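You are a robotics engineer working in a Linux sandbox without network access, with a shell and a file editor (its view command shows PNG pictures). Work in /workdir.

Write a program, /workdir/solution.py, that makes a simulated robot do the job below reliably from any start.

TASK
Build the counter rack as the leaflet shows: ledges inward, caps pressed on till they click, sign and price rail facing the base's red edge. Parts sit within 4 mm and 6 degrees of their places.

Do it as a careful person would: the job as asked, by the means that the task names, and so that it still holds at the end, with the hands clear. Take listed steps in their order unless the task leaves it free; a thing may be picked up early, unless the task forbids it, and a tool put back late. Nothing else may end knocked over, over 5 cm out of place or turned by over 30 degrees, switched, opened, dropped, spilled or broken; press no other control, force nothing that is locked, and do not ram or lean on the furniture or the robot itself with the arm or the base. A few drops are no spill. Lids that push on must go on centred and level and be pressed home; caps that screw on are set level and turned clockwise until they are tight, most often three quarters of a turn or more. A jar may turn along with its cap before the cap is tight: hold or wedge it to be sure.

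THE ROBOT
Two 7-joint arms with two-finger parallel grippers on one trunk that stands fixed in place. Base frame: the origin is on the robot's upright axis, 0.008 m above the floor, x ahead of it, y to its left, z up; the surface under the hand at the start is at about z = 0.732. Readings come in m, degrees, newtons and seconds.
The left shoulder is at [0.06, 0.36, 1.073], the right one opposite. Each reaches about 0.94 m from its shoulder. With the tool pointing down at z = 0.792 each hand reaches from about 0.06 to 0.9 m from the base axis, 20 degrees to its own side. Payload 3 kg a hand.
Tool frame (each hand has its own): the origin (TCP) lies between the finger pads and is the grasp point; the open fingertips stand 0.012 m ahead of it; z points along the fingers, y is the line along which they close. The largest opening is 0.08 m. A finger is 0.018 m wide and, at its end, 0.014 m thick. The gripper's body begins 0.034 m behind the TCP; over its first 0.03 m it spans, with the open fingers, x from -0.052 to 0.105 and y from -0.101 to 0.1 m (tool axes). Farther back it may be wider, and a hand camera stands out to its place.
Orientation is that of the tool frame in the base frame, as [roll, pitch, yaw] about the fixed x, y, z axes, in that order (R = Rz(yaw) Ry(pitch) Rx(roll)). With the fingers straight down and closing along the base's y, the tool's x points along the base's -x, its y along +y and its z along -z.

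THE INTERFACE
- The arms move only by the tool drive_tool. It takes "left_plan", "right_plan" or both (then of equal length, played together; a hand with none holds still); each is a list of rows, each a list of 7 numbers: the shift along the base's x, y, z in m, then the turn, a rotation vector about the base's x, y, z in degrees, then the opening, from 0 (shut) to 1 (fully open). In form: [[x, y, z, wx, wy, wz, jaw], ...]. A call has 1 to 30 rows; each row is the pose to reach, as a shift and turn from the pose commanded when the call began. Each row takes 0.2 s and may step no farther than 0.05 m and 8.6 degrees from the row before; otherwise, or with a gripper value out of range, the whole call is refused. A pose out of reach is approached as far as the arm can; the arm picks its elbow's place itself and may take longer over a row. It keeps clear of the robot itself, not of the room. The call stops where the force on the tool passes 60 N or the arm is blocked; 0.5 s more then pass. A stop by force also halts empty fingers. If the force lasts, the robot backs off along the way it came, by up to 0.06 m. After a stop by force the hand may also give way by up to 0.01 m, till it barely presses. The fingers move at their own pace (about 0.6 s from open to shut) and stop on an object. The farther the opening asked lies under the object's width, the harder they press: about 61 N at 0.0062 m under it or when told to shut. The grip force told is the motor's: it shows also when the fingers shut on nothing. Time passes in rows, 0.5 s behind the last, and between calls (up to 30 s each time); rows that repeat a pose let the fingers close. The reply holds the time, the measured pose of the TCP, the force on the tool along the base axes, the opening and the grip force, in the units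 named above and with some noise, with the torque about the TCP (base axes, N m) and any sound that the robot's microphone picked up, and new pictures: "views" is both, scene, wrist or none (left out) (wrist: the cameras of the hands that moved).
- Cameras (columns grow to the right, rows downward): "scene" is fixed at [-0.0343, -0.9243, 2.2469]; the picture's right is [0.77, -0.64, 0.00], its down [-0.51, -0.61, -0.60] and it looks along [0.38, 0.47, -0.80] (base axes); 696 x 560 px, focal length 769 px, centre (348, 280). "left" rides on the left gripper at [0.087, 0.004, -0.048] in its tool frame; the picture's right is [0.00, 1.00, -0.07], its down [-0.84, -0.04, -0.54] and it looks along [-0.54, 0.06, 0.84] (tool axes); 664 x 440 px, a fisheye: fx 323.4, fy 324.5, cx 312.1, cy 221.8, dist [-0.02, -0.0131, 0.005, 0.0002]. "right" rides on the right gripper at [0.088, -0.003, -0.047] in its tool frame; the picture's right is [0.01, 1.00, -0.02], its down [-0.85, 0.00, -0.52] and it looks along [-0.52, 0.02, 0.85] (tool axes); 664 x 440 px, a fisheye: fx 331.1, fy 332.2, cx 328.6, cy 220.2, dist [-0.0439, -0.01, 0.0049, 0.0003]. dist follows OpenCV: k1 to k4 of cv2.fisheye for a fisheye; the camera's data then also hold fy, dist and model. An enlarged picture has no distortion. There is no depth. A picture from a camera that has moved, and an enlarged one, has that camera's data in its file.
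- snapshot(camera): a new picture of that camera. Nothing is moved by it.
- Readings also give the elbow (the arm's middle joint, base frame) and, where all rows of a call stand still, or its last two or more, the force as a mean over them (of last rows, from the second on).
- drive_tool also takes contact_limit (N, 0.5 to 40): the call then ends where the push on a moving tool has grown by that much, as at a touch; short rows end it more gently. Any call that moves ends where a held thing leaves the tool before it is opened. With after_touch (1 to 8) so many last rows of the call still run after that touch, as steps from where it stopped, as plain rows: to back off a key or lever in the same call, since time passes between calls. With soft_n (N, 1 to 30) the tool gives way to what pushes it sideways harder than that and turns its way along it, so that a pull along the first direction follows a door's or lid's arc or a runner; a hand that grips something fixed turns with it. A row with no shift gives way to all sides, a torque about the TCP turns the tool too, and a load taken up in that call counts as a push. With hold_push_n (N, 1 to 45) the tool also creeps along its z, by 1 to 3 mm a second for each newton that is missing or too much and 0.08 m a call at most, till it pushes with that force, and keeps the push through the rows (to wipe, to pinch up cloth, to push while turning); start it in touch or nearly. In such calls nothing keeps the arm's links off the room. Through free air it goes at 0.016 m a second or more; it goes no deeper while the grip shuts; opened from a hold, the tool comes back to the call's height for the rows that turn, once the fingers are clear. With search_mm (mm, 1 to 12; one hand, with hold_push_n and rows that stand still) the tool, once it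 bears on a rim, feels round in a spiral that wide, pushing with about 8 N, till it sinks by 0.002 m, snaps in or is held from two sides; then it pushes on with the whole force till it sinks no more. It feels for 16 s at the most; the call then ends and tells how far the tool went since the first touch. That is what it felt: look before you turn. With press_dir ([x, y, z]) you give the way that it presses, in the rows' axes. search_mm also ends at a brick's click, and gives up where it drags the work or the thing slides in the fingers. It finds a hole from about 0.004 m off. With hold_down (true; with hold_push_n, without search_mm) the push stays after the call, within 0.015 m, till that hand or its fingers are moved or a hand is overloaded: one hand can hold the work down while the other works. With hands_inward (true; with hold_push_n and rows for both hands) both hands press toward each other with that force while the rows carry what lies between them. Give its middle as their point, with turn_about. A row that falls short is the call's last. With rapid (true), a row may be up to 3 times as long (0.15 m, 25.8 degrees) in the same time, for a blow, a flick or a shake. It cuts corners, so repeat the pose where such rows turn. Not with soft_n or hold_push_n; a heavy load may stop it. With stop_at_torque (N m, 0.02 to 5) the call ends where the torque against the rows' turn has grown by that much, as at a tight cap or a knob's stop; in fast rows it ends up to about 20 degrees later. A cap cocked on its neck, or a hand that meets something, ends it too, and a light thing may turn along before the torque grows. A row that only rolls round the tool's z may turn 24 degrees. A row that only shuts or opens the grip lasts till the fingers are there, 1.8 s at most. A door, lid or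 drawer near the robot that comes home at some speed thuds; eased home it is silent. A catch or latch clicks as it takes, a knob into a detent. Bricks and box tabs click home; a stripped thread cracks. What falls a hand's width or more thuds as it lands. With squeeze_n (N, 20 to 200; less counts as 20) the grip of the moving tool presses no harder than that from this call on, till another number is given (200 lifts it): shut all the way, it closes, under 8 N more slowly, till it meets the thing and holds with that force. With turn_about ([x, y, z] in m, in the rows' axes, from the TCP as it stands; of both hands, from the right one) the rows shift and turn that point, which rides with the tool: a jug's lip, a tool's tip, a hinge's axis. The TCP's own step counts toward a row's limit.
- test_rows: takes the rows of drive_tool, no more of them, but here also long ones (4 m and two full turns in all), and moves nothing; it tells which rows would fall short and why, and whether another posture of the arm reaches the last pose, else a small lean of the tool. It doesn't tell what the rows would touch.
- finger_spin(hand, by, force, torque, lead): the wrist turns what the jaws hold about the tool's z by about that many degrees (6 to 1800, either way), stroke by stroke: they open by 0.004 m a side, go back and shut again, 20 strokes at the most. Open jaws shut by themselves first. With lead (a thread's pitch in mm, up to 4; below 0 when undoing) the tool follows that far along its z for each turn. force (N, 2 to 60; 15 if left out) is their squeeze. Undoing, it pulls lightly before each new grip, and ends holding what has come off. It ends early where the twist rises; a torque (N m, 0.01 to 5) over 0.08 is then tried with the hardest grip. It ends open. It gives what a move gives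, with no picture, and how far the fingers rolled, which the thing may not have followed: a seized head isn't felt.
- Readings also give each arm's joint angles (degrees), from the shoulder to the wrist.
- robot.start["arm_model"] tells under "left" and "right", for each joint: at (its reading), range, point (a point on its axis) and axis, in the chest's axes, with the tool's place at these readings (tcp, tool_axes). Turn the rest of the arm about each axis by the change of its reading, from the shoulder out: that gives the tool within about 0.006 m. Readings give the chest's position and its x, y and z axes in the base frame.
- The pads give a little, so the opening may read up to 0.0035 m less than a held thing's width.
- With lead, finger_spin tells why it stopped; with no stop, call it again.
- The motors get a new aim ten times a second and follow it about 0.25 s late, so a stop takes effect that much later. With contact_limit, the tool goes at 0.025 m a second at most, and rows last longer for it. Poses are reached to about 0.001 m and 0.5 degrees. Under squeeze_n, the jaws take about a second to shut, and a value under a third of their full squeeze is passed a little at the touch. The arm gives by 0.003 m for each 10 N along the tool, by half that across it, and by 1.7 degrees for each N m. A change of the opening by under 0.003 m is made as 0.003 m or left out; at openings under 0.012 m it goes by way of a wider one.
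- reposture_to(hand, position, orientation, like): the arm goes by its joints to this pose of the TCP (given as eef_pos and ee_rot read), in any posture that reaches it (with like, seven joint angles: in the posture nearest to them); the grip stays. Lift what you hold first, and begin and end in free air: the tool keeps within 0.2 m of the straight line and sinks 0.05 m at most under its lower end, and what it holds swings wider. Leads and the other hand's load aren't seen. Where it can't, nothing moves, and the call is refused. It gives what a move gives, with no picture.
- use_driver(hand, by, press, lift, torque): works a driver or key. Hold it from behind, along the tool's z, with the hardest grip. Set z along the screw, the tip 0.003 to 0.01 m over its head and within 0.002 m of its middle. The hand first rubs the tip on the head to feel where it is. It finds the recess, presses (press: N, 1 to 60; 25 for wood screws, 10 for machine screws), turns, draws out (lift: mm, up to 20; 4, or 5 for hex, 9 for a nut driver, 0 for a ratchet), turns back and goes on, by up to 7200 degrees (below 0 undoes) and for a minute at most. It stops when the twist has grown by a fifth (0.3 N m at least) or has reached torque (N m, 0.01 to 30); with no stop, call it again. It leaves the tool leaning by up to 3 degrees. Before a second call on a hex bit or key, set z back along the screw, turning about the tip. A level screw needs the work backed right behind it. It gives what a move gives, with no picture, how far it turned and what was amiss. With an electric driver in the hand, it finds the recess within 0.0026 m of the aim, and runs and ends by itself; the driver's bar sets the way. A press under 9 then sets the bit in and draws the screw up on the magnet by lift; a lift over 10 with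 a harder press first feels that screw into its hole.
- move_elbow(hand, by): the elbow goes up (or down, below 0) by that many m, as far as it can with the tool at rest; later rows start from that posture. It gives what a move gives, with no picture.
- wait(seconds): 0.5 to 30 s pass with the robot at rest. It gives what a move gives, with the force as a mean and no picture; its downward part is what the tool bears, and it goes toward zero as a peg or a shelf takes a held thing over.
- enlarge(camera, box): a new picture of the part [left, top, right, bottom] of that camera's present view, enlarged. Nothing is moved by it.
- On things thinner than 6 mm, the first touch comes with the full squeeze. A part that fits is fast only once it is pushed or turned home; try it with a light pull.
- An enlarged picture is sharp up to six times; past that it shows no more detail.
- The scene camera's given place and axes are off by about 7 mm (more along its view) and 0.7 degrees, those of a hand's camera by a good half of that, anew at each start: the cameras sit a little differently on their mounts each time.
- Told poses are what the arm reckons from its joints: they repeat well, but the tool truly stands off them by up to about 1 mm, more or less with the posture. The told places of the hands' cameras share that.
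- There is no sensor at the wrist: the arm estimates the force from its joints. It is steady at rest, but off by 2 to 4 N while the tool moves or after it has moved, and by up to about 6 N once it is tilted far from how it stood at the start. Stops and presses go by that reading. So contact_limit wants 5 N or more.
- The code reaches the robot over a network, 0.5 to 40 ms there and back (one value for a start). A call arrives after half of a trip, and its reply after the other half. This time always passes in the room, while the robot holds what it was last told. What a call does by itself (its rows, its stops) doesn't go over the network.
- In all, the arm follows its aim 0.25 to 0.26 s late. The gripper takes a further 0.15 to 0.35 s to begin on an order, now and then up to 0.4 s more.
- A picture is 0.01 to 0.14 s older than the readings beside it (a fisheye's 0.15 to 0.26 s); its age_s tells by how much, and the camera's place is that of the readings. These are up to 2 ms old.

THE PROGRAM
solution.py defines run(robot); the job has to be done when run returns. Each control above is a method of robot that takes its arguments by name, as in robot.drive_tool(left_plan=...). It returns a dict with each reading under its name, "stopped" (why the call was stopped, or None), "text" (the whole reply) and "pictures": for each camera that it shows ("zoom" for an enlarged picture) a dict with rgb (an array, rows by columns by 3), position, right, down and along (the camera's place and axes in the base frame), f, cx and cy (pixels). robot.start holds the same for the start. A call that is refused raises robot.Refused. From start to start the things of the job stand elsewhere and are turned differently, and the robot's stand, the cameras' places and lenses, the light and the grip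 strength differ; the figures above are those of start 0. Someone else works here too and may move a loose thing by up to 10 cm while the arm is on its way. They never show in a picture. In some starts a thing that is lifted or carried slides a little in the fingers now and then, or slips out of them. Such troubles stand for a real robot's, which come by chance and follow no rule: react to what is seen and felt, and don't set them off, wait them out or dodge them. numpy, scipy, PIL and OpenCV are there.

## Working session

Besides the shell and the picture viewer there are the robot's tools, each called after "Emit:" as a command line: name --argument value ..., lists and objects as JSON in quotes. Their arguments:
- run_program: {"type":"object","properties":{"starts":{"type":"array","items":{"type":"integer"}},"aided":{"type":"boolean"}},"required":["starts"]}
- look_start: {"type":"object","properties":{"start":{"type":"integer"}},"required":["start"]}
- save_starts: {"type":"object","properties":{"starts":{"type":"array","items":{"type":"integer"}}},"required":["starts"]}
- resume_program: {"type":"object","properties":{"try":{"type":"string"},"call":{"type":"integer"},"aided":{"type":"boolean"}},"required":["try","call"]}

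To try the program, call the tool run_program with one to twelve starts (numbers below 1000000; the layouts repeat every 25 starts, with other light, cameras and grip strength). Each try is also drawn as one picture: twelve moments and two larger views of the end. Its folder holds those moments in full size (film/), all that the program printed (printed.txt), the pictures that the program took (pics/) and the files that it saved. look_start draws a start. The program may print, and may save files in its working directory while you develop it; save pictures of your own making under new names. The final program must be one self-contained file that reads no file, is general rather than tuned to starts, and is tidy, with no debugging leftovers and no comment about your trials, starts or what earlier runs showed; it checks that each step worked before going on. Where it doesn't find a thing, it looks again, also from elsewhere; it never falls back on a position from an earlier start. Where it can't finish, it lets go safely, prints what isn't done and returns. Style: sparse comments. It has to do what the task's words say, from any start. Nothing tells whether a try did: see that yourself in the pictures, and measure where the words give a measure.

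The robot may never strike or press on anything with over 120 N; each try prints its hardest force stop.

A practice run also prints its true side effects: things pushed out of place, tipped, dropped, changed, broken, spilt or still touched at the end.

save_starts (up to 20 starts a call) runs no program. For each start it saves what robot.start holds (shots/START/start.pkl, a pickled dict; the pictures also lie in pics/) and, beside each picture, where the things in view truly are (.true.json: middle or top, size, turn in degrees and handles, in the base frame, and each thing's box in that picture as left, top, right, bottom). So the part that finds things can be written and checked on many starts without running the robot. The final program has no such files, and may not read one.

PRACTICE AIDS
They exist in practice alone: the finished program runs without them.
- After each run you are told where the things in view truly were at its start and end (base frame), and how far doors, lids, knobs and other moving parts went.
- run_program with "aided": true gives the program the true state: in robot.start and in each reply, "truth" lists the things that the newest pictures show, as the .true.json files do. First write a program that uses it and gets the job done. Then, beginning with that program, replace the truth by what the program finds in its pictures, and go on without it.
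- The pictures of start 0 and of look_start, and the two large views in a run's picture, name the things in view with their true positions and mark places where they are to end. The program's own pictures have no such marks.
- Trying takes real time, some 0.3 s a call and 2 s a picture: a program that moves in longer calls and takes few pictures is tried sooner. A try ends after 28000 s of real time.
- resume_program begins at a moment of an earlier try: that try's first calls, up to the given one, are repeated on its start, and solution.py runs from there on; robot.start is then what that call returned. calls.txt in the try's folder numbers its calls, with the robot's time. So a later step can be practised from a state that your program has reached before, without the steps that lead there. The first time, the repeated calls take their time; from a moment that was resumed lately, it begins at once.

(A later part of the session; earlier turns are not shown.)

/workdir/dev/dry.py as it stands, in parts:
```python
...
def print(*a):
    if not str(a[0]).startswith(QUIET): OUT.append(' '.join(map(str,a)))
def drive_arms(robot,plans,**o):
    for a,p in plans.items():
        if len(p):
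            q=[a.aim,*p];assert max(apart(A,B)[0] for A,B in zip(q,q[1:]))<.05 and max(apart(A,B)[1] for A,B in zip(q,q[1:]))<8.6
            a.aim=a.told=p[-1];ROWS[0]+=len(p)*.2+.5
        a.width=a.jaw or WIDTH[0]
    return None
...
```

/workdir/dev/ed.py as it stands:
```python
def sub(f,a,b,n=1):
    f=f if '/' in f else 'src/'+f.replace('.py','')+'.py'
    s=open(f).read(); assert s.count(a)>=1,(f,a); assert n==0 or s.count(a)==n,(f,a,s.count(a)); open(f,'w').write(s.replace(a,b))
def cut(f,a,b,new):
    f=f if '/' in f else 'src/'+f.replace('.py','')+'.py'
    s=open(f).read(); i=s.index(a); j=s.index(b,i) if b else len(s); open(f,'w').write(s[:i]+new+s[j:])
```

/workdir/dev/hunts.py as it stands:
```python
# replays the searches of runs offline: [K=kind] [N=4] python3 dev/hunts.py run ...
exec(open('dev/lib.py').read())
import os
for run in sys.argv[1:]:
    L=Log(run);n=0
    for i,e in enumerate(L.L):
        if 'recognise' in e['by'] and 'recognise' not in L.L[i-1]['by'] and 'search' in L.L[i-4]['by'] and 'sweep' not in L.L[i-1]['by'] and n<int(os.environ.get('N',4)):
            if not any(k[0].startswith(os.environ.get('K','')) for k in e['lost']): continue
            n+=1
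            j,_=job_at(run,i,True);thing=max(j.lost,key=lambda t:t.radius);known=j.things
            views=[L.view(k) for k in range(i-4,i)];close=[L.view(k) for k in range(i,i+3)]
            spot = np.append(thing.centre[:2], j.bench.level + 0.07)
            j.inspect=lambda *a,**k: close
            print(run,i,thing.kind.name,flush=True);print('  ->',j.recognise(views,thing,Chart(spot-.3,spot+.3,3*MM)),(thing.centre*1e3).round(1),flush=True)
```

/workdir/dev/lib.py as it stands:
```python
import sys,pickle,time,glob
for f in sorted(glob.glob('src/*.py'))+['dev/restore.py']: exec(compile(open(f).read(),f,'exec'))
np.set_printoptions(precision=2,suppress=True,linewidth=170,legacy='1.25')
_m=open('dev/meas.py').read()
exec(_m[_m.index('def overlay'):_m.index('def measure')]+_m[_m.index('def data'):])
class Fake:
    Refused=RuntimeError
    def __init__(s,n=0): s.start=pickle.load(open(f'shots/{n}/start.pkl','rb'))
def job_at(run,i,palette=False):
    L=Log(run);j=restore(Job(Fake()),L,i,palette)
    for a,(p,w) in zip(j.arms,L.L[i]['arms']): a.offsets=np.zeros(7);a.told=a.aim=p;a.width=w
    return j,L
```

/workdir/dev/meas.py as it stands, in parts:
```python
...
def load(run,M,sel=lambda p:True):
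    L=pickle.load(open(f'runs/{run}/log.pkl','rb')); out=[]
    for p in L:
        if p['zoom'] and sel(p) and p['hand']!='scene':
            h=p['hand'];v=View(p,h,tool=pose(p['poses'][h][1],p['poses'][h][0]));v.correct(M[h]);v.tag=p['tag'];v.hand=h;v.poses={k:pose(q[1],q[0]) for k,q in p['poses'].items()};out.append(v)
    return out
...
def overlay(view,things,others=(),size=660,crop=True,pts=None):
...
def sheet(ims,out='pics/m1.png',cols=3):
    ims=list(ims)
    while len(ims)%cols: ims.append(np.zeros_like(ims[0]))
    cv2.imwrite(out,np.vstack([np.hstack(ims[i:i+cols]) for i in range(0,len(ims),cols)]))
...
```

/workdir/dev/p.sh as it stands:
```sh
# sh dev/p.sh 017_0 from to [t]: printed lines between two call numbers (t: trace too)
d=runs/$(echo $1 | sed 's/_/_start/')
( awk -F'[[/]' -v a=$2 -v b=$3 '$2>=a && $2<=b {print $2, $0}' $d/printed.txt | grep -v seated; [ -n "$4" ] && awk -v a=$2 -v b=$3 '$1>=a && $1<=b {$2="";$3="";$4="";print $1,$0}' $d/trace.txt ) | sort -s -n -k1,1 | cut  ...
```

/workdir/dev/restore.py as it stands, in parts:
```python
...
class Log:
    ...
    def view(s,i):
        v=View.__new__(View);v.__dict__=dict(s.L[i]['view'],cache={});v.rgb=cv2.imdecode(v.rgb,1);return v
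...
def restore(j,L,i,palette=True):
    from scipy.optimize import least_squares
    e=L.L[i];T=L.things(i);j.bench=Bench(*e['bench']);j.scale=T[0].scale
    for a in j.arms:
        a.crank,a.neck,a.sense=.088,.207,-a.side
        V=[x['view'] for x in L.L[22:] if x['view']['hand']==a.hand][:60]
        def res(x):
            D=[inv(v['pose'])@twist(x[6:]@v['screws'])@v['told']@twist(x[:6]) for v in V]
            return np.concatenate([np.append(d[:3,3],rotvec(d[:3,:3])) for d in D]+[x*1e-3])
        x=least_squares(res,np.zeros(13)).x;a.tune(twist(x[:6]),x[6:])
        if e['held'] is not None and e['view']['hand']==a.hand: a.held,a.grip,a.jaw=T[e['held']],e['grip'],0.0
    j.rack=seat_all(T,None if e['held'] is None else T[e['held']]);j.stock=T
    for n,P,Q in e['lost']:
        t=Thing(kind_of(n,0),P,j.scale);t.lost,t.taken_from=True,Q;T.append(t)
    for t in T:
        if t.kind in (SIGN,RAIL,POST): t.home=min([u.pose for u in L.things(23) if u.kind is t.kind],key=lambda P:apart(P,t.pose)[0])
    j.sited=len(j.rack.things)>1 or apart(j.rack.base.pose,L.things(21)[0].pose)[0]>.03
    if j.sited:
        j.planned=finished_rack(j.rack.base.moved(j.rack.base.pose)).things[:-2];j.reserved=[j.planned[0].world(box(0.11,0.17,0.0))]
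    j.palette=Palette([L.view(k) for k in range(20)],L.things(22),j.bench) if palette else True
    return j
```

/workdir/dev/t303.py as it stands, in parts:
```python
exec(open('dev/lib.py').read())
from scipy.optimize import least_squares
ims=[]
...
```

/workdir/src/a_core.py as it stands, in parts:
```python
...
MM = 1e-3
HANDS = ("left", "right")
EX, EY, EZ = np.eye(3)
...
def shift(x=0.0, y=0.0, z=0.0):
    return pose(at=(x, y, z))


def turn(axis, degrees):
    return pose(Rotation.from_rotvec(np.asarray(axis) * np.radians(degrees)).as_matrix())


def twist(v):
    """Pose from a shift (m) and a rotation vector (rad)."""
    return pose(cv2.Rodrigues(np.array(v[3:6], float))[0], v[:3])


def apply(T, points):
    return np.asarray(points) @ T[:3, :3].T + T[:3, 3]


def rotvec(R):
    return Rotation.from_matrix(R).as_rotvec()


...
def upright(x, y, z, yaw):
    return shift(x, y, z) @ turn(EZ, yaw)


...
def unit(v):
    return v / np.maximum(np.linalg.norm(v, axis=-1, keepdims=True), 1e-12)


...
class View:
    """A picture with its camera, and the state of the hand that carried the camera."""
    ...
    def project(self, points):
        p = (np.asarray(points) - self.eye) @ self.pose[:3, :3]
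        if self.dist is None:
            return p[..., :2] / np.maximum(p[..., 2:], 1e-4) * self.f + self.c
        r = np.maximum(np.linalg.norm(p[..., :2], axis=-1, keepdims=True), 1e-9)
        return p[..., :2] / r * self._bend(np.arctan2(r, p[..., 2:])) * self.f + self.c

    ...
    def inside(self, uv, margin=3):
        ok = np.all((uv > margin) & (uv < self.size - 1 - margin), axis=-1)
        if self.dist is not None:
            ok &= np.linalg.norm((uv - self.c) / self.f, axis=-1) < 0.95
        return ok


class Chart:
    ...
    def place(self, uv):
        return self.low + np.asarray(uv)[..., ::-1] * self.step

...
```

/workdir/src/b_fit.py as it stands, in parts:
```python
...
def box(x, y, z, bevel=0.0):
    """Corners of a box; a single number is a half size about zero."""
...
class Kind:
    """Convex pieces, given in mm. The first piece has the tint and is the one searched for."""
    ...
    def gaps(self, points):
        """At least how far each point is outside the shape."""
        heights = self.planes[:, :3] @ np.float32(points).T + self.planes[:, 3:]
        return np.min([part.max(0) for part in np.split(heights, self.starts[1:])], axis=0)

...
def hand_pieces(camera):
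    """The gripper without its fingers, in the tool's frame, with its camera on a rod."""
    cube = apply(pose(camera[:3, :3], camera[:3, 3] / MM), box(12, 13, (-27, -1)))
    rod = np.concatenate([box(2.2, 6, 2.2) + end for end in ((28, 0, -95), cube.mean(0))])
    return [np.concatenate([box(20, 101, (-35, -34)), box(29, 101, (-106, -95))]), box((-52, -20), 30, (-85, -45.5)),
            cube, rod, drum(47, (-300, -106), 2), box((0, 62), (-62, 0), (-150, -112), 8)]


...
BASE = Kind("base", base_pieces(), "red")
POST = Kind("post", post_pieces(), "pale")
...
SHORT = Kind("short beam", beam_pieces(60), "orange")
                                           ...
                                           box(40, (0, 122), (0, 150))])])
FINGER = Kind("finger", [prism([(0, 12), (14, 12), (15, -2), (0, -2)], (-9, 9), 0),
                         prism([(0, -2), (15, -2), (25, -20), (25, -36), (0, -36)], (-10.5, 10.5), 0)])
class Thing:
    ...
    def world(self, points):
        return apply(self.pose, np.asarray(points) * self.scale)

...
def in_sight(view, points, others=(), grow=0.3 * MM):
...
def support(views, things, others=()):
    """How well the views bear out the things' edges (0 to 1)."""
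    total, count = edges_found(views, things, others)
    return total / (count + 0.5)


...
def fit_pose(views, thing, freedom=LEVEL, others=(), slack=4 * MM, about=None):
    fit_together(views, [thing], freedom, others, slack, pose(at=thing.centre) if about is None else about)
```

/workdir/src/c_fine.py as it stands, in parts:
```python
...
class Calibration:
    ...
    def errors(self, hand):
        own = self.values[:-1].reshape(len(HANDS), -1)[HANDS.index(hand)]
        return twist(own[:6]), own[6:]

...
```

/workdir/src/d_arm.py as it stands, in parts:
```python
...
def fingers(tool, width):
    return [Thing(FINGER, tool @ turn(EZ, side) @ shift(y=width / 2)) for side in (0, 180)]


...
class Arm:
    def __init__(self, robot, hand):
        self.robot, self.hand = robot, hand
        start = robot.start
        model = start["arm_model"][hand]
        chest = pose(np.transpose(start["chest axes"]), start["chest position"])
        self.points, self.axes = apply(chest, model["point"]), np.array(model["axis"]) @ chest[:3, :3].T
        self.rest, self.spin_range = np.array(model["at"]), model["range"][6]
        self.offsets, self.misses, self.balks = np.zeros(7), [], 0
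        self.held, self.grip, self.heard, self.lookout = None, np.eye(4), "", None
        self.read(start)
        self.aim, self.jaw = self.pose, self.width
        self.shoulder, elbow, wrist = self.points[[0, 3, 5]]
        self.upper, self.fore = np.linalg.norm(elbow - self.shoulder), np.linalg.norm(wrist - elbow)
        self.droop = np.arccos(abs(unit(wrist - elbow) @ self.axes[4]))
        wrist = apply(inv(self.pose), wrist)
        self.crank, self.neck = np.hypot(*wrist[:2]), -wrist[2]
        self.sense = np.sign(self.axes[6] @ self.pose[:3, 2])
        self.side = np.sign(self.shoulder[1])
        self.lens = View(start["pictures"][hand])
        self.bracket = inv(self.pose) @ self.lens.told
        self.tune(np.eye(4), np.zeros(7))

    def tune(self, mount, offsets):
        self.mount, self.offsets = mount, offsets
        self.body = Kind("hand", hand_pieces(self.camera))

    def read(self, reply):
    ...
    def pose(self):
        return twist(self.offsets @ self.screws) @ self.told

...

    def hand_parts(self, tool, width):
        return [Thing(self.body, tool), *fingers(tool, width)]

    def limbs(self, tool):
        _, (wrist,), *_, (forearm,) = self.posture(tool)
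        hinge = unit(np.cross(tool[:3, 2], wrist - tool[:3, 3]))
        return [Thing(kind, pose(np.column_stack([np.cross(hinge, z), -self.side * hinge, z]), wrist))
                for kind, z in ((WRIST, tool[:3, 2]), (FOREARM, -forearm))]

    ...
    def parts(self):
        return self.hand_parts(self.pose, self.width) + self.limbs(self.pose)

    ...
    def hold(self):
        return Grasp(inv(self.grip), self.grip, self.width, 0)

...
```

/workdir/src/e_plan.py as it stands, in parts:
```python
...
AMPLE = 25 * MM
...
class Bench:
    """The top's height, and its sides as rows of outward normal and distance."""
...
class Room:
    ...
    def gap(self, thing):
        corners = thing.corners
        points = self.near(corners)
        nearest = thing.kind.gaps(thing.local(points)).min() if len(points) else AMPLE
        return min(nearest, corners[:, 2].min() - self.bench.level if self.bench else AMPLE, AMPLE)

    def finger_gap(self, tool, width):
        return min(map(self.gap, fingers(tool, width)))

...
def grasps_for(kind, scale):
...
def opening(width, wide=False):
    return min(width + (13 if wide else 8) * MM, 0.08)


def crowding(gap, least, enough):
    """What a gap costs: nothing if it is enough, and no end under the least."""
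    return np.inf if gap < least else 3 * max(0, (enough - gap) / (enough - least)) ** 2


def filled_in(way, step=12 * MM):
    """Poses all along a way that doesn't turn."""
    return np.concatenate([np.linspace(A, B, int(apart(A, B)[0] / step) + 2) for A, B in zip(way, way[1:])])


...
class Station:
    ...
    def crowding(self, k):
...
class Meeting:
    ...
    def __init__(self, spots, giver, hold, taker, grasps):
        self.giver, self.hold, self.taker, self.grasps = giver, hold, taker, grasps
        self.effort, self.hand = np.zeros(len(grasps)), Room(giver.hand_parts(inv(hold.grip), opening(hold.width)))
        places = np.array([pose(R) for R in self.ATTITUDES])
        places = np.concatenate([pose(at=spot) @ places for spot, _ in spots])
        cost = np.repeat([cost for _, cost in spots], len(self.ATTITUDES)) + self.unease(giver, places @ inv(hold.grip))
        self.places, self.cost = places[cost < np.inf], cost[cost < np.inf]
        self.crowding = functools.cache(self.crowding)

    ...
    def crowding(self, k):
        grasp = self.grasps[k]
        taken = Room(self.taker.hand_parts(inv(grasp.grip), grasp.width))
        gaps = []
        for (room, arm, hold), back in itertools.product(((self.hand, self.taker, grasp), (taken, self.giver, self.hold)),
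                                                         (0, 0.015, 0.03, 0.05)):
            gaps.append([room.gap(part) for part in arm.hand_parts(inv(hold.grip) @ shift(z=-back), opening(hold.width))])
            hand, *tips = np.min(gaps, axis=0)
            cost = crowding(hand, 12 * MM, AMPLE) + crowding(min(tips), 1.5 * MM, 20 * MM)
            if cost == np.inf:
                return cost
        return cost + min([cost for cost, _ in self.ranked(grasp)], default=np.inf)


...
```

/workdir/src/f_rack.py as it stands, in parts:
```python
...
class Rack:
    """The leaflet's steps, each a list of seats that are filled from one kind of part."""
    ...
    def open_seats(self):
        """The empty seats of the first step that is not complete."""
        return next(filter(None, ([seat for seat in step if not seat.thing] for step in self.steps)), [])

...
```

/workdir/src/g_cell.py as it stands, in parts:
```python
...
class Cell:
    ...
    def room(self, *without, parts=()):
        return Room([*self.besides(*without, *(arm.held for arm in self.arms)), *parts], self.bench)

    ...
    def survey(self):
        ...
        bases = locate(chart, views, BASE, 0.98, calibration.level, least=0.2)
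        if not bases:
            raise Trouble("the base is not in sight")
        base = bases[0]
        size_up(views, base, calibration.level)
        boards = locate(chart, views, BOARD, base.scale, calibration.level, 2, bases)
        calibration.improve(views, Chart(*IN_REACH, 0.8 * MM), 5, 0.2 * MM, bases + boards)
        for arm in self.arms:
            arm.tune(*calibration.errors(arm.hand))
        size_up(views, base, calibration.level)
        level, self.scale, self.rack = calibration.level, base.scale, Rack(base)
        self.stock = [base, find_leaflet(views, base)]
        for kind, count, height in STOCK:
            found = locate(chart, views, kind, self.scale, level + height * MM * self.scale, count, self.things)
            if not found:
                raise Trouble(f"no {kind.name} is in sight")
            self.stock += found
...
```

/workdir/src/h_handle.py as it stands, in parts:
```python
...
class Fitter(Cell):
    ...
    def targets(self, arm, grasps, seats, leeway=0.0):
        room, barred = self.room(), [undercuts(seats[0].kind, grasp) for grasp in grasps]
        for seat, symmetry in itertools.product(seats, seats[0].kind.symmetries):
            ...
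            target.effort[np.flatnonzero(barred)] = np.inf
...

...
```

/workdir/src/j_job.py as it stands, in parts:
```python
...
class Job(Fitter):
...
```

```bash
cd /workdir && export OMP_NUM_THREADS=1; cat > dev/t304.py <<'E'
exec(open('dev/lib.py').read())
import os
from scipy.optimize import least_squares
def cams(L,h):
    V=[x['view'] for x in L.L[22:] if x['view']['hand']==h][:40]
    def res(x):
        D=[inv(v['pose'])@twist(x[6:]@v['screws'])@v['told']@twist(x[:6]) for v in V]
        return np.concatenate([np.append(d[:3,3],rotvec(d[:3,:3])) for d in D]+[x*1e-3])
    x=least_squares(res,np.zeros(13)).x
    v=L.L[0 if h=='left' else 19]['view'];br=inv(v['tool'])@v['told']
    return br,br@twist(x[:6])
nom=pose(Rotation.from_euler('y',-35,degrees=True).as_matrix()@np.array([[0,-1,0],[1,0,0],[0,0,1.]]),(0.0895,0,-0.0487))
J=Job(Fake());out=[]
P=hand_pieces(nom);BODY=Kind('b',P[:2]+P[4:])
for run in sorted(os.listdir('runs'))[-45:]:
    try: L=Log(run)
    except Exception as e: continue
    if len(L.L)<100 or run[:3] in('038','039','036'): continue
    for a,h in zip(J.arms,HANDS):
        try: told,true=cams(L,h)
        except Exception: continue
        C=[]
        for i,e in enumerate(L.L):
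            if i<22 or e['view']['hand']==h: continue
            v=View.__new__(View);v.__dict__=e['view'];T=e['arms'][HANDS.index(h)][0]
            pts=apply(T@nom,box(.014,.014,(-.03,0)))
            if not v.inside(v.project(pts),10).all(): continue
            if in_sight(v,pts,[Thing(BODY,T),*a.limbs(T)]).mean()>.7: C.append((np.ptp(v.project(pts),axis=0).max(),i))
        V=[]
        for _,i in sorted(C,reverse=True)[:14]:
            v=L.view(i);T=L.L[i]['arms'][HANDS.index(h)][0]
            v.pose=inv(T)@v.pose;v.eye=v.pose[:3,3];v.tool=None
            uv=v.project(apply(nom,box(.035,.035,(-.05,.02))));lo=np.maximum(uv.min(0),0).astype(int);hi=np.minimum(uv.max(0),v.size).astype(int)
            v.rgb=v.rgb[lo[1]:hi[1],lo[0]:hi[0]].copy();v.c=v.c-lo;v.size=hi-lo;V.append(v)
        print(run,h,len(V))
        if V: out.append((run,h,told,true,[v.__dict__ for v in V]))
pickle.dump((nom,out),open('data/cubes.pkl','wb'))
E
python3 dev/t304.py | awk '$3>0' | tr '\n' ';'
```

```text
033_start51 left 1;033_start51 right 10;033_start54 left 2;033_start54 right 7;033_start57 left 1;033_start57 right 6;033_start58 left 1;033_start58 right 10;033_start60 right 5;033_start61 left 1;033_start61 right 5;034_start75 left 4;034_start75 right 8;034_start77 left 1;034_start77 right 13;034_start78 left 2;034_start78 right 8;034_start80 right 9;034_start81 left 2;034_start81 right 9;034_start83 left 3;034_start83 right 13;035_start12 right 6;035_start13 left 1;035_start13 right 8;035_start14 left 5;035_start14 right 12;035_start15 left 5;035_start15 right 6;035_start16 left 2;035_start16 right 11;035_start17 left 2;035_start17 right 8;035_start18 left 6;035_start18 right 9;037_start37 left 1;037_start37 right 5;037_start38 left 4;037_start38 right 7;037_start39 left 2;037_start39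 right 8;037_start40 left 4;037_start40 right 7;037_start41 left 3;037_start41 right 8;037_start42 left 1;037_start42 right 8;037_start43 left 4;037_start43 right 6;040_start19 right 9;040_start20 left 2;040_start20 right 3;040_start21 left 2;040_start21 right 8;040_start214 left 4;040_start214 right 7;040_start22 left 6;040_start22 right 9;040_start23 left 2;040_start23 right 9;040_start24 left 2;040_start24 right 3;041_start300 left 2;041_start300 right 2;041_start302 left 3;041_start302 right 5;041_start303 left 4;041_start303 right 13;041_start304 left 4;041_start304 right 11;041_start305 left 2;041_start305 right 12;041_start306 left 2;041_start306 right 5;
```

```bash
cd /workdir && export OMP_NUM_THREADS=1; cat > dev/t305.py <<'E'
exec(open('dev/lib.py').read())
nom,out=pickle.load(open('data/cubes.pkl','rb'))
def mk(d):
    v=View.__new__(View);v.__dict__=dict(d,cache={});return v
R=[];ims=[]
for size in (10,11,12):
  K=Kind('cube',[box(size,size,size)]);R=[]
  for run,h,told,true,V in out:
    if len(V)<5: continue
    V=[mk(d) for d in V]
    G=[Thing(K,c@shift(z=-d*MM)) for c in (nom,told) for d in (14,19)]
    for g in G: fit_pose(V,g,(4,4,4,4,4,4),[],4*MM)
    w,b=max(((support(V,[g]),g) for g in G),key=first)
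    R.append([w,*b.centre*1e3,*apply(told,(0,0,-.018))*1e3,*apply(true,(0,0,-.018))*1e3,*np.degrees(rotvec(nom[:3,:3].T@b.pose[:3,:3])),*np.degrees(rotvec(nom[:3,:3].T@told[:3,:3]))])
    if size==11: print(run,h,np.array(R[-1]).round(1))
    if size==11 and len(ims)<12: ims.append(overlay(V[0],[b],size=330,crop=False))
  R=np.array(R);print(size,R.mean(0),R.std(0),(R[:,1:4]-R[:,4:7]).std(0),(R[:,1:4]-R[:,7:10]).std(0))
sheet(ims,cols=4)
E
python3 dev/t305.py
```

```text
10 [  0.47  94.99  -0.2  -63.95  98.84  -0.92 -63.92  99.6    0.35 -63.57  -0.31   1.19  -0.02  -0.14  -0.57  -0.03] [0.06 2.79 2.31 2.28 3.58 3.98 2.23 4.78 4.07 4.48 2.25 7.19 2.47 2.68 2.43 3.4 ] [3.28 3.94 3.  ] [4.9  4.15 5.31]
033_start51 right [  0.4  94.    0.4 -66.5  95.5  -3.5 -61.   93.7  -2.7 -56.    0.6  -2.7   0.7  -1.6   1.7  -0.3]
033_start54 right [  0.4  95.2   1.4 -63.3 100.7   2.2 -66.1 104.1   5.3 -67.9   0.1   3.1  -0.6  -0.1   4.   -1.7]
033_start57 right [  0.5  92.4   0.  -63.5  94.8  -5.9 -62.7  91.   -2.9 -59.2   0.8   2.9   1.1  -2.    2.2  -0.5]
033_start58 right [  0.5  99.2  -0.  -61.7  99.2  -4.7 -63.  101.7   1.  -61.7  -1.   11.7  -0.4  -3.2  -3.   -2.7]
033_start60 right [  0.4  94.1   0.4 -67.   97.3   3.3 -67.2  97.3   4.7 -66.3   1.7  -3.3   2.5   2.1   0.3   5.1]
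033_start61 right [  0.5  93.1   1.9 -65.9  92.1   1.6 -61.8  93.1   6.5 -64.8   0.6   3.4   0.7   4.7   3.5   1.6]
034_start75 right [  0.5  93.8  -0.3 -67.9  98.4  -3.  -68.9 100.    0.  -69.8   7.9  -6.9   3.4   5.3  -3.5  -5.2]
034_start77 right [  0.4  94.3   0.2 -66.5 101.4   0.7 -60.9  96.2   1.6 -56.6   0.1  -4.1  -1.2  -3.2   3.2  -4.6]
034_start78 right [  0.6  92.3   0.  -63.6  97.8   3.8 -62.2  92.7   2.6 -57.    0.5   3.1   0.5  -3.7  -3.1   1.2]
034_start80 right [  0.5  93.1   1.4 -65.   94.3  -3.9 -62.4  96.4  -1.3 -65.1   0.9   3.8   1.1  -1.9   1.4   4.7]
034_start81 right [  0.5  93.8  -1.6 -65.4  93.9   1.4 -64.3  93.    2.8 -67.5   2.3  -3.8  -0.2   1.4   2.4   0.2]
034_start83 right [  0.4  98.    1.3 -61.8 100.5  -6.2 -62.1 102.2  -5.4 -64.1   2.2   2.1   0.4  -0.7  -3.3   5.8]
035_start12 right [  0.4  95.6  -1.7 -63.6 102.2  -5.6 -67.7 106.3   0.9 -68.5   0.2  -4.4   1.9   0.4  -1.5   0.1]
035_start13 right [  0.5  94.9   0.5 -64.4  97.2  -2.8 -61.   97.1  -3.  -56.8 -10.2   1.9  -0.   -4.   -2.    1.1]
035_start14 left [  0.4  95.7  -0.9 -63.6  97.8   0.1 -61.8  96.4   2.8 -66.6   1.7  -3.1  -0.6   4.6  -2.4  -2.4]
035_start14 right [  0.4  98.3  -1.8 -62.7 104.2  -3.  -65.  109.2  -2.4 -67.5   0.7  -4.7  -0.5  -0.2  -3.   -3.6]
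035_start15 left [  0.6  95.2  -4.9 -69.7  97.1  -5.5 -64.7  96.5  -6.9 -61.5   3.5   3.   -2.8   2.2   0.6  -0.1]
035_start15 right [  0.4 106.6   4.4 -66.7 105.4  -0.9 -65.8 102.6  -0.1 -59.8  -3.4  -3.5   0.   -3.3  -3.2   4.1]
035_start16 right [  0.5  98.8   0.8 -63.6 100.5   3.9 -61.9 104.2   4.9 -64.5   0.6  -3.5   1.1   0.2  -1.8   2.1]
035_start17 right [  0.4 100.4  -2.5 -60.8 101.6  -4.5 -61.6 106.3  -2.2 -57.4  -0.2  -5.    0.2   0.2  -1.8  -2.6]
035_start18 left [  0.6  93.4   2.1 -64.9  98.4   7.3 -65.4  96.7   6.6 -67.3   1.1  -2.8   1.    1.6  -2.5   1.4]
035_start18 right [  0.5  93.8   0.4 -66.2 103.1  -7.2 -64.1 103.1  -4.3 -68.7  -0.2  -2.8  -1.   -1.8   0.3  -5.2]
037_start37 right [  0.6  93.8  -1.3 -65.2 100.   -4.5 -65.1  98.8  -3.9 -63.5   2.6  -4.3  -0.6  -2.7  -1.9  -5.5]
037_start38 right [  0.3 100.5  -8.9 -67.9 100.9  -5.8 -65.9  99.4  -7.  -70.   -1.5   2.7  -2.    1.   -0.3   3.6]
037_start39 right [  0.5  93.    1.4 -65.3  99.5   3.8 -64.5  99.    4.  -55.4   1.5   1.9   1.8   0.6   3.4   0.3]
037_start40 right [  0.5 112.2   7.2 -75.5 106.1   2.3 -66.8 108.8   1.5 -68.2   0.6  -0.3  -0.1  -3.9  -4.   -5. ]
037_start41 right [  0.5  93.4   0.9 -64.5  93.6  -2.4 -65.5  99.4  -1.9 -67.5   0.2   3.3   0.1   4.   -2.9   4.7]
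037_start42 right [  0.5  96.3   0.2 -65.5  98.1  -5.7 -64.2  94.   -4.8 -60.   -1.4  -4.8  -1.2  -0.2   1.   -4.3]
037_start43 right [  0.5  94.3   1.1 -66.7  97.8  -2.3 -64.7  99.2  -2.2 -62.1   0.8   3.1  -2.4   0.9   0.4   5.4]
040_start19 right [  0.4 103.7  -3.7 -69.6 104.6  -3.5 -67.4 104.8  -2.2 -62.3   1.4   3.2   3.1  -1.1   3.2  -2.9]
040_start21 right [  0.4 100.9  -8.4 -68.5 102.1  -4.2 -65.9 100.8  -3.3 -64.4  -2.1   0.3  -1.4  -2.   -1.   -0.8]
040_start214 right [  0.5  93.5   1.2 -65.3  99.9   4.9 -59.7 106.2   7.9 -67.8   1.8   3.    0.9  -2.   -3.9   2. ]
040_start22 left [  0.5  93.3  -1.2 -64.2 104.8   0.2 -65.3 108.2  -1.9 -66.9   0.   -3.1  -0.4   4.1   3.4   2. ]
040_start22 right [  0.4  93.4  -1.5 -65.1  96.5   5.3 -66.6  96.8   6.8 -70.1   1.4  -4.   -0.8  -1.8  -1.7   1.4]
040_start23 right [  0.5  93.    2.  -65.7  93.2   4.8 -62.1  93.3   7.3 -61.4   5.7   3.9   5.    1.5  -1.3   4. ]
041_start302 right [  0.6 100.1   1.4 -60.5  98.2   2.1 -63.6 104.3   0.7 -69.1  -3.3   4.9  -4.4  -4.1   0.9  -3.7]
041_start303 right [  0.4  92.9  -0.8 -62.7  96.8  -4.2 -60.8  97.    2.  -63.6  -5.1   5.2  -6.6  -2.8   1.   -4. ]
041_start304 right [  0.5 100.7   1.5 -59.7  97.1   4.7 -61.5  99.4   2.8 -58.   -4.4   3.3  -2.5  -2.   -0.8  -3.2]
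041_start305 right [  0.5  94.1   0.2 -66.1  92.   -2.5 -62.6  96.4  -4.7 -60.5   1.1  -3.7  -0.5   3.7  -3.3   1.6]
041_start306 right [  0.4  94.5  -0.3 -65.5  99.1   2.8 -63.2  97.9   4.2 -57.   -1.   -2.9  -4.1   3.8  -3.4   4.9]
11 [  0.47  96.25  -0.18 -65.19  98.84  -0.92 -63.92  99.6    0.35 -63.57   0.23  -0.1   -0.22  -0.14  -0.57  -0.03] [0.06 4.21 2.78 2.8  3.58 3.98 2.23 4.78 4.07 4.48 2.86 3.99 2.09 2.68 2.43 3.4 ] [3.43 3.75 2.68] [4.26 3.81 4.96]
12 [  0.72  94.74   0.21 -64.55  98.84  -0.92 -63.92  99.6    0.35 -63.57   0.42  -0.42   0.02  -0.14  -0.57  -0.03] [0.2  3.38 0.88 2.   3.58 3.98 2.23 4.78 4.07 4.48 1.28 1.04 0.73 2.68 2.43 3.4 ] [3.43 3.87 2.52] [4.01 4.04 4.73]
```

View /workdir/pics/m1.png

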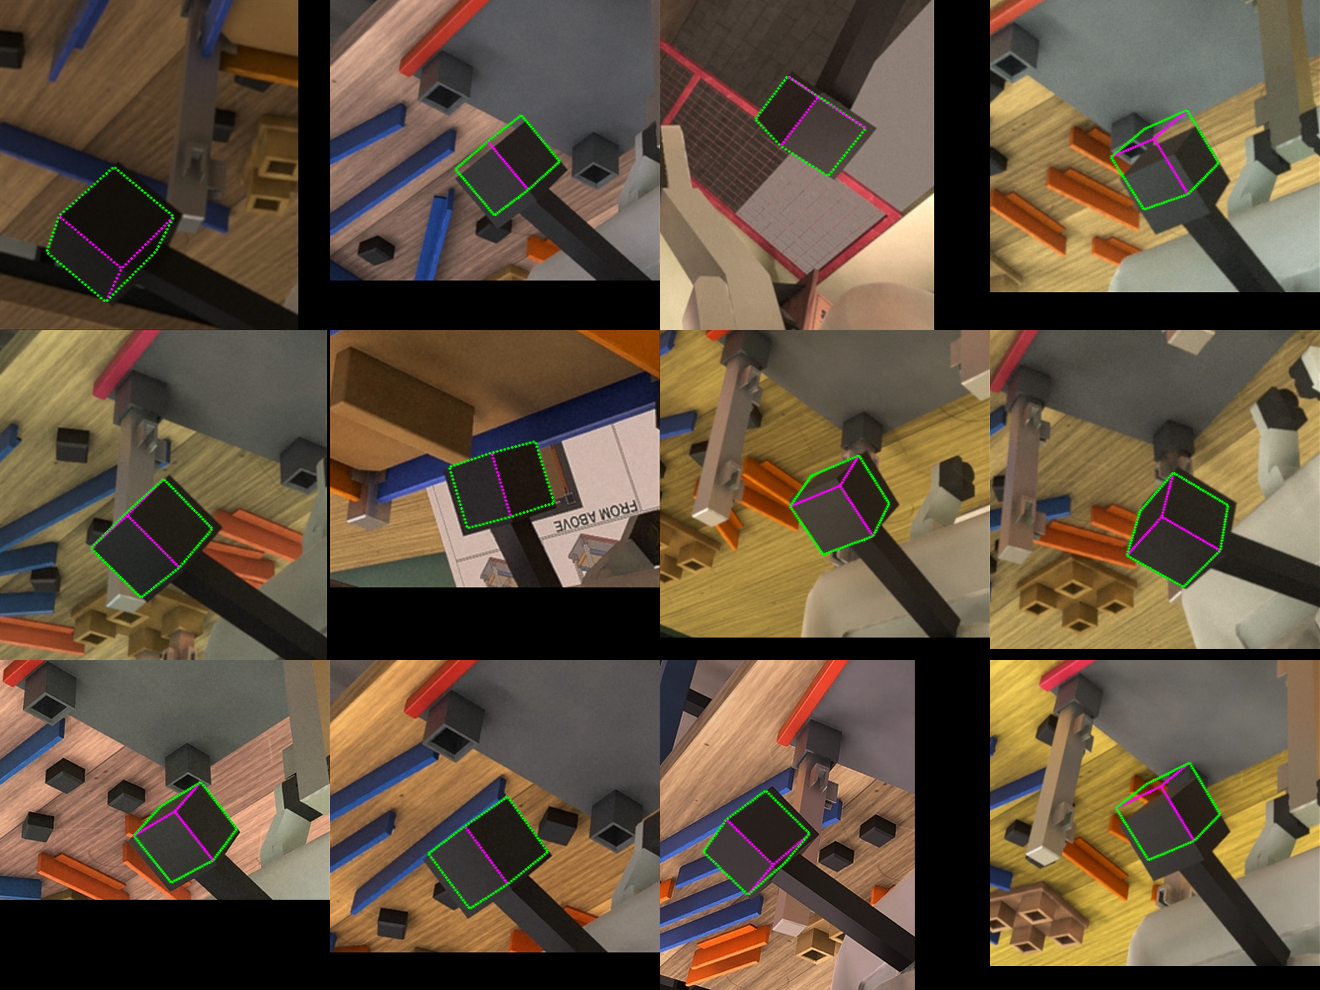

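```bash
cd /workdir && export OMP_NUM_THREADS=1; cat > dev/t305.py <<'E'
exec(open('dev/lib.py').read())
nom,out=pickle.load(open('data/cubes.pkl','rb'))
def mk(d):
    v=View.__new__(View);v.__dict__=dict(d,cache={});return v
K=Kind('cube',[box(12,12,12)]);R=[];ALL=[]
for run,h,told,true,V in out:
    if len(V)<4: continue
    V=[mk(d) for d in V]
    g=Thing(K,pose(nom[:3,:3],(.0937,0,-.065)))
    fit_pose(V,g,(2,2,2,2,2,2),[],2*MM)
    w=support(V,[g])
    if w>.7:
        R.append([h=='left',w,*g.centre*1e3,*np.degrees(rotvec(nom[:3,:3].T@g.pose[:3,:3]))]);ALL+=[v for v in V if support([v],[g])>.8]
R=np.array(R)
for k in (0,1): print(len(R[R[:,0]==k]),np.median(R[R[:,0]==k],0),R[R[:,0]==k].std(0))
c=np.median(R,0)[2:5];ims=[]
ALL.sort(key=lambda v:-abs(unit(v.eye-c*MM)[1])*min(v.size))
d=np.array([28,0,-95])-c;ang=np.degrees(np.arctan2(-d[2],d[0]));print(ang)
for hx,hy in ((3,6),(3,5),(3,8),(4,4),(4,6),(4,8),(5,5),(6,6),(2,6),(2.5,6),(3,7)):
    g=Thing(Kind('rod',[box((14,45),hy,hx)]),pose(at=c*MM)@turn(EY,ang));cube=Thing(K,pose(nom[:3,:3],c*MM))
    fit_pose(ALL[::3],g,(0,0,3,0,4,0),[cube],3*MM,g.pose)
    print(hx,hy,support(ALL[::3],[g],[cube]),g.pose[:3,3]*1e3,g.world((.07,0,0))*1e3)
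def draw(v):
    k=330/max(v.size);im=cv2.warpAffine(v.rgb[...,::-1],np.array([[k,0,0],[0,k,0]]),(330,330),flags=cv2.INTER_CUBIC)
    rod=np.concatenate([box(2.2,6,2.2)+e for e in ((28,0,-95),c)])*MM
    for p in (rod,cube.corners): cv2.polylines(im,[cv2.convexHull(np.int32(v.project(p)*k*8))],True,(0,255,0),1,cv2.LINE_AA,3)
    return im
sheet([draw(v) for v in ALL[:36:3]],cols=4)
E
python3 dev/t305.py
```

```text
36 [  0.     0.92  92.28   0.   -66.03   0.81  -0.23   0.01] [0.   0.05 0.2  0.38 0.41 0.37 0.3  0.29]
11 [  1.     0.96  92.29   0.23 -65.81   0.63   0.18   0.14] [0.   0.05 0.45 0.71 0.5  0.19 0.18 0.21]
155.69166630380033
3 6 0.3999767352299007 [ 93.14   0.01 -67.88] [ 28.29   0.01 -94.22]
3 5 0.3860070335756687 [ 94.27   0.01 -70.37] [ 29.22   0.01 -96.22]
3 8 0.40083542117549137 [ 93.26   0.01 -68.13] [ 28.73   0.01 -95.27]
4 4 0.4292594532196559 [ 92.7    0.01 -66.89] [ 27.68   0.01 -92.83]
4 6 0.5891321707740509 [ 93.47   0.01 -68.61] [ 28.49   0.01 -94.63]
4 8 0.37466242613797085 [ 94.34   0.01 -70.52] [ 29.4    0.01 -96.65]
5 5 0.6037196887996501 [ 93.48   0.01 -68.62] [ 28.47   0.01 -94.59]
6 6 0.4388645715929966 [ 94.09   0.01 -69.98] [ 29.53   0.01 -97.04]
2 6 0.416087481482613 [ 92.71   0.01 -66.91] [ 27.7    0.01 -92.88]
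2.5 6 0.3964168249445666 [ 92.92   0.01 -67.38] [ 27.9    0.01 -93.32]
3 7 0.5070948719474546 [ 93.49   0.01 -68.65] [ 28.51   0.01 -94.67]
```

View /workdir/pics/m1.png

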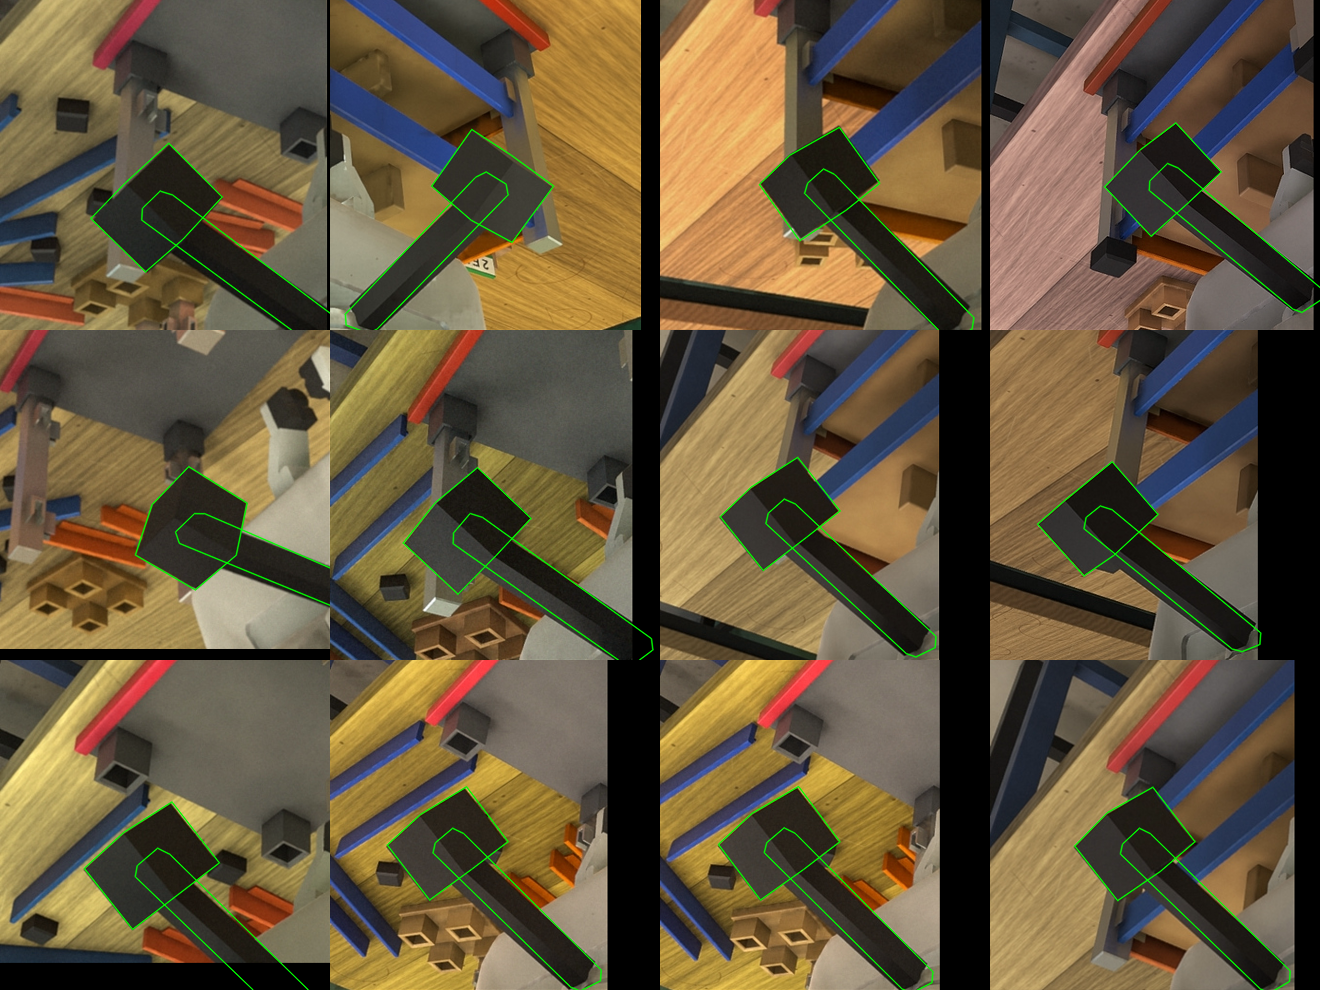

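```bash
cd /workdir && export OMP_NUM_THREADS=1; sed -i 's/for hx,hy in .*/for hx,hy in ((4,5),(4.5,4.5),(4.5,5),(4.5,5.5),(4,5.5),(5,4),(5,4.5),(5,6)):/' dev/t305.py; python3 dev/t305.py; grep -n "\.body\|hand_pieces" src/*.py dev/*.py | grep -v "dev/t30"; sh dev/p.sh 041_302 410 460
```

```text
36 [  0.     0.92  92.28   0.   -66.03   0.81  -0.23   0.01] [0.   0.05 0.2  0.38 0.41 0.37 0.3  0.29]
11 [  1.     0.96  92.29   0.23 -65.81   0.63   0.18   0.14] [0.   0.05 0.45 0.71 0.5  0.19 0.18 0.21]
155.69166630380033
4 5 0.4091402752237378 [ 94.12   0.01 -70.05] [ 28.11   0.01 -93.32]
4.5 4.5 0.40917228606370915 [ 93.49   0.01 -68.64] [ 28.14   0.01 -93.75]
4.5 5 0.5669201570635409 [ 93.54   0.01 -68.77] [ 28.41   0.01 -94.41]
4.5 5.5 0.596913758552903 [ 93.51   0.01 -68.69] [ 28.48   0.01 -94.59]
4 5.5 0.5579569309932113 [ 93.52   0.01 -68.71] [ 28.44   0.01 -94.48]
5 4 0.4094149205293913 [ 93.16   0.01 -67.91] [ 28.21   0.01 -94.01]
5 4.5 0.5582008198404451 [ 93.47   0.01 -68.6 ] [ 28.38   0.01 -94.36]
5 6 0.42951223562246005 [ 93.89   0.01 -69.52] [ 28.94   0.01 -95.64]
src/b_fit.py:134:def hand_pieces(camera):
src/d_arm.py:64:        self.body = Kind("hand", hand_pieces(self.camera))
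src/d_arm.py:138:        return [Thing(self.body, tool), *fingers(tool, width)]
src/e_plan.py:42:        return min(map(self.gap, [Thing(arm.body, tool), *arm.limbs(tool)]))
src/e_plan.py:259:            hand = min(hand, self.room.gap(Thing(self.arm.body, tool)))
[412/75]    leg 0 [ 0.1  -0.32  0.02] [ 0.03 -0.11  0.27] [-1.9 -0.8 -1.5]
[415/77]    track 0.81 0.84 [0.3  0.14] 0.19 0.03
[415/77]    slid 0.75 0.89 [0.12 0.21]
[415/77]    grip 0.89 [0.76 0.63] [-1.24  0.17 -0.36] [-0.    0.24 -0.01]
[420/77]    touch 1 0 [-0.2 -0.1 -0.3] [ 1.42 -7.11  0.28]
[420/77]    leg 1 [-0.34 -7.2   0.32] [-0.15 -0.07  0.17] [-0.2 -0.1 -0.3]
[424/79]    track 0.74 0.90 [-0.09 -0.06] 0.03 0.01
[424/79]    grip 0.81 [0.82 0.7 ] [ 0.46 -0.13  0.48] [ 0.1   1.62 -0.09]
[428/81]    track 0.76 0.91 [-0.11 -0.18] 0.01 0.0
[428/81]    grip 0.94 [0.92 0.93] [ 0.26 -0.14 -0.14] [ 0.05  0.45 -0.05]
[434/81]    leg 1 [ 2.02 -5.28 -0.24] [-0.16 -0.29 -0.76] [  0.9 -11.3   0.6]
[438/83]    track 0.77 0.89 [0.02 0.1 ] 0.05 0.01
[438/83]    grip 0.83 [0.84 0.72] [ 0.07 -0.22  0.09] [0.09 0.2  0.09]
[443/83]    touch 1 -1.5 [ 0.6 -0.8  0.3] [ 1.61 -6.91  0.21]
[443/83]    leg 1 [-1.65 -7.31  0.21] [-0.45  0.01 -0.04] [ 0.6 -0.8  0.3]
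[445/83] Setback: the lower right beam does not go in
```

```bash
cd /workdir && export OMP_NUM_THREADS=1; cp -r src data/src_bak9; python3 - <<'E'
exec(open('dev/ed.py').read())
cut('b_fit','def hand_pieces(camera):','    return [np.concatenate([box(20, 101','''def hand_pieces():
    """The gripper without its fingers, in the tool's frame, with its camera on a rod."""
    cube = apply(shift(92.3, 0, -66) @ turn(EY, -34.3), box(12, 12, 12))
    rod = apply(shift(28.5, 0, -94.6) @ turn(EY, -21.8), box((0, 70), 5, 5))
''')
sub('b_fit','FINGER = Kind(','HAND = Kind("hand", hand_pieces())\nFINGER = Kind(')
sub('d_arm','''        self.tune(np.eye(4), np.zeros(7))

    def tune(self, mount, offsets):
        self.mount, self.offsets = mount, offsets
        self.body = Kind("hand", hand_pieces(self.camera))
''','')
sub('d_arm','        self.offsets, self.misses, self.balks = np.zeros(7), [], 0','        self.mount, self.offsets, self.misses, self.balks = np.eye(4), np.zeros(7), [], 0')
sub('d_arm','''    def hand_parts(self, tool, width):
        return [Thing(self.body, tool), *fingers(tool, width)]

''','')
sub('d_arm','''def drive_arms(''','''def hand_parts(tool, width):
    return [Thing(HAND, tool), *fingers(tool, width)]


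def drive_arms(''')
sub('d_arm','self.hand_parts(','hand_parts(')
sub('e_plan','Thing(arm.body, tool)','Thing(HAND, tool)')
sub('e_plan','Thing(self.arm.body, tool)','Thing(HAND, tool)')
sub('e_plan','giver.hand_parts(','hand_parts(')
sub('e_plan','self.taker.hand_parts(','hand_parts(')
cut('e_plan','        for (room, arm, hold), back in','            hand, *tips','''        for (room, hold), back in itertools.product(((self.hand, grasp), (taken, self.hold)), (0, 0.015, 0.03, 0.05)):
            gaps.append([room.gap(part) for part in hand_parts(inv(hold.grip) @ shift(z=-back), opening(hold.width))])
''')
sub('e_plan','        self.giver, self.hold, self.taker, self.grasps = giver, hold, taker, grasps','        self.hold, self.taker, self.grasps = hold, taker, grasps')
sub('g_cell','arm.tune(*calibration.errors(arm.hand))','arm.mount, arm.offsets = calibration.errors(arm.hand)')
sub('dev/restore.py','a.tune(twist(x[:6]),x[6:])','a.mount,a.offsets=twist(x[:6]),x[6:]')
E
grep -n "tune\|hand_parts" src/*.py dev/dry.py dev/surv.py dev/hunts.py
cat > dev/t306.py <<'E'
exec(open('dev/lib.py').read())
j=Job(Fake());j.bench=Bench(.735,[(-1,0,0)])
for sc in (.92,.93,.95,.97,.98,.99,1,1.01,1.02,1.03,1.04,1.05,1.06,1.07):
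    base=Thing(BASE,upright(.64,-.03,.735,-20),sc);j.scale=sc;j.rack=Rack(base);j.stock=[base]
    for s in j.rack.posts: s.thing=Thing(POST,s.place(),sc);j.stock.append(s.thing)
    G=grasps_for(SHORT,sc);a=j.arms[1]
    target,seat,sym=next(j.targets(a,G,j.rack.open_seats()))
    rows=[]
    for k in np.flatnonzero(target.effort<.2):
        hand,tips=target.room.gap(Thing(HAND,target.tools[k,-1])),AMPLE
        if hand<-1*MM: continue
        for tool in filled_in(target.tools[k,::-1]):
            hand=min(hand,target.room.gap(Thing(HAND,tool)));tips=min(tips,target.room.finger_gap(tool,opening(G[k].width)))
        rows.append((G[k].cost+target.crowding(k),-hand*1e3,tips*1e3,*apply(G[k].tool,(0,0,.007))*1e3/sc,*np.degrees(np.arcsin(G[k].tool[:2,2]))))
    rows.sort();print(sc,sum(r[0]<9 for r in rows),*[np.array(r).round(1) for r in rows[:2]])
E
python3 dev/t306.py
```

```text
src/d_arm.py:24:def hand_parts(tool, width):
src/d_arm.py:144:        return hand_parts(self.pose, self.width) + self.limbs(self.pose)
src/e_plan.py:274:        self.effort, self.hand = np.zeros(len(grasps)), Room(hand_parts(inv(hold.grip), opening(hold.width)))
src/e_plan.py:293:        taken = Room(hand_parts(inv(grasp.grip), grasp.width))
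src/e_plan.py:296:            gaps.append([room.gap(part) for part in hand_parts(inv(hold.grip) @ shift(z=-back), opening(hold.width))])
0.92 89 [  1.7  -5.2   8.4 -34.    0.   19.  -15.    0. ] [ 1.7 -5.2  8.4 34.   0.  19.  15.  -0. ]
0.93 80 [  2.   -6.5   8.5 -34.    0.   22.  -15.    0. ] [ 2.  -6.5  8.5 34.   0.  22.  15.  -0. ]
0.95 85 [  2.   -5.2   5.7 -40.    0.   19.  -20.    0. ] [  2.4  -5.2   8.5 -34.    0.   22.  -15.    0. ]
0.97 51 [  2.6  -5.1   5.8 -40.    0.   22.  -20.    0. ] [  2.8  -4.6   8.1 -37.    0.   22.  -20.    0. ]
0.98 54 [  2.5  -5.3   7.7 -37.    0.   22.  -20.    0. ] [  2.5  -5.4   5.7 -40.    0.   22.  -20.    0. ]
0.99 50 [  2.5  -5.2   7.5 -37.    0.   22.  -20.    0. ] [  2.5  -5.3   6.  -40.    0.   22.  -20.    0. ]
1 55 [  2.7  -4.8   6.3 -40.    0.   22.  -20.    0. ] [  2.7  -4.7   7.8 -37.    0.   22.  -20.    0. ]
1.01 46 [  2.9  -4.4   6.  -40.    0.   22.  -20.    0. ] [  2.9  -4.3   7.6 -37.    0.   22.  -20.    0. ]
1.02 42 [  3.2  -3.9   5.7 -40.    0.   22.  -20.    0. ] [  3.2  -3.8   7.8 -37.    0.   22.  -20.    0. ]
1.03 31 [  3.5  -3.7   3.2 -46.    0.   22.  -25.    0. ] [  3.7  -4.9   6.2 -40.    0.   24.  -20.    0. ]
1.04 14 [  3.4  -3.9   3.3 -46.    0.   22.  -25.    0. ] [  4.2  -3.9   5.9 -40.    0.   24.  -20.    0. ]
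1.05 9 [  3.9  -3.1   3.6 -46.    0.   22.  -25.    0. ] [  4.4  -3.9   3.4 -46.    0.   24.  -25.    0. ]
1.06 6 [  4.5  -3.7   3.1 -46.    0.   24.  -25.    0. ] [  4.7  -2.1   3.6 -46.    0.   22.  -25.    0. ]
1.07 2 [  4.8  -3.2   3.4 -46.    0.   24.  -25.    0. ] [  7.   -1.7   1.8 -49.    0.   24.  -25.    0. ]
```

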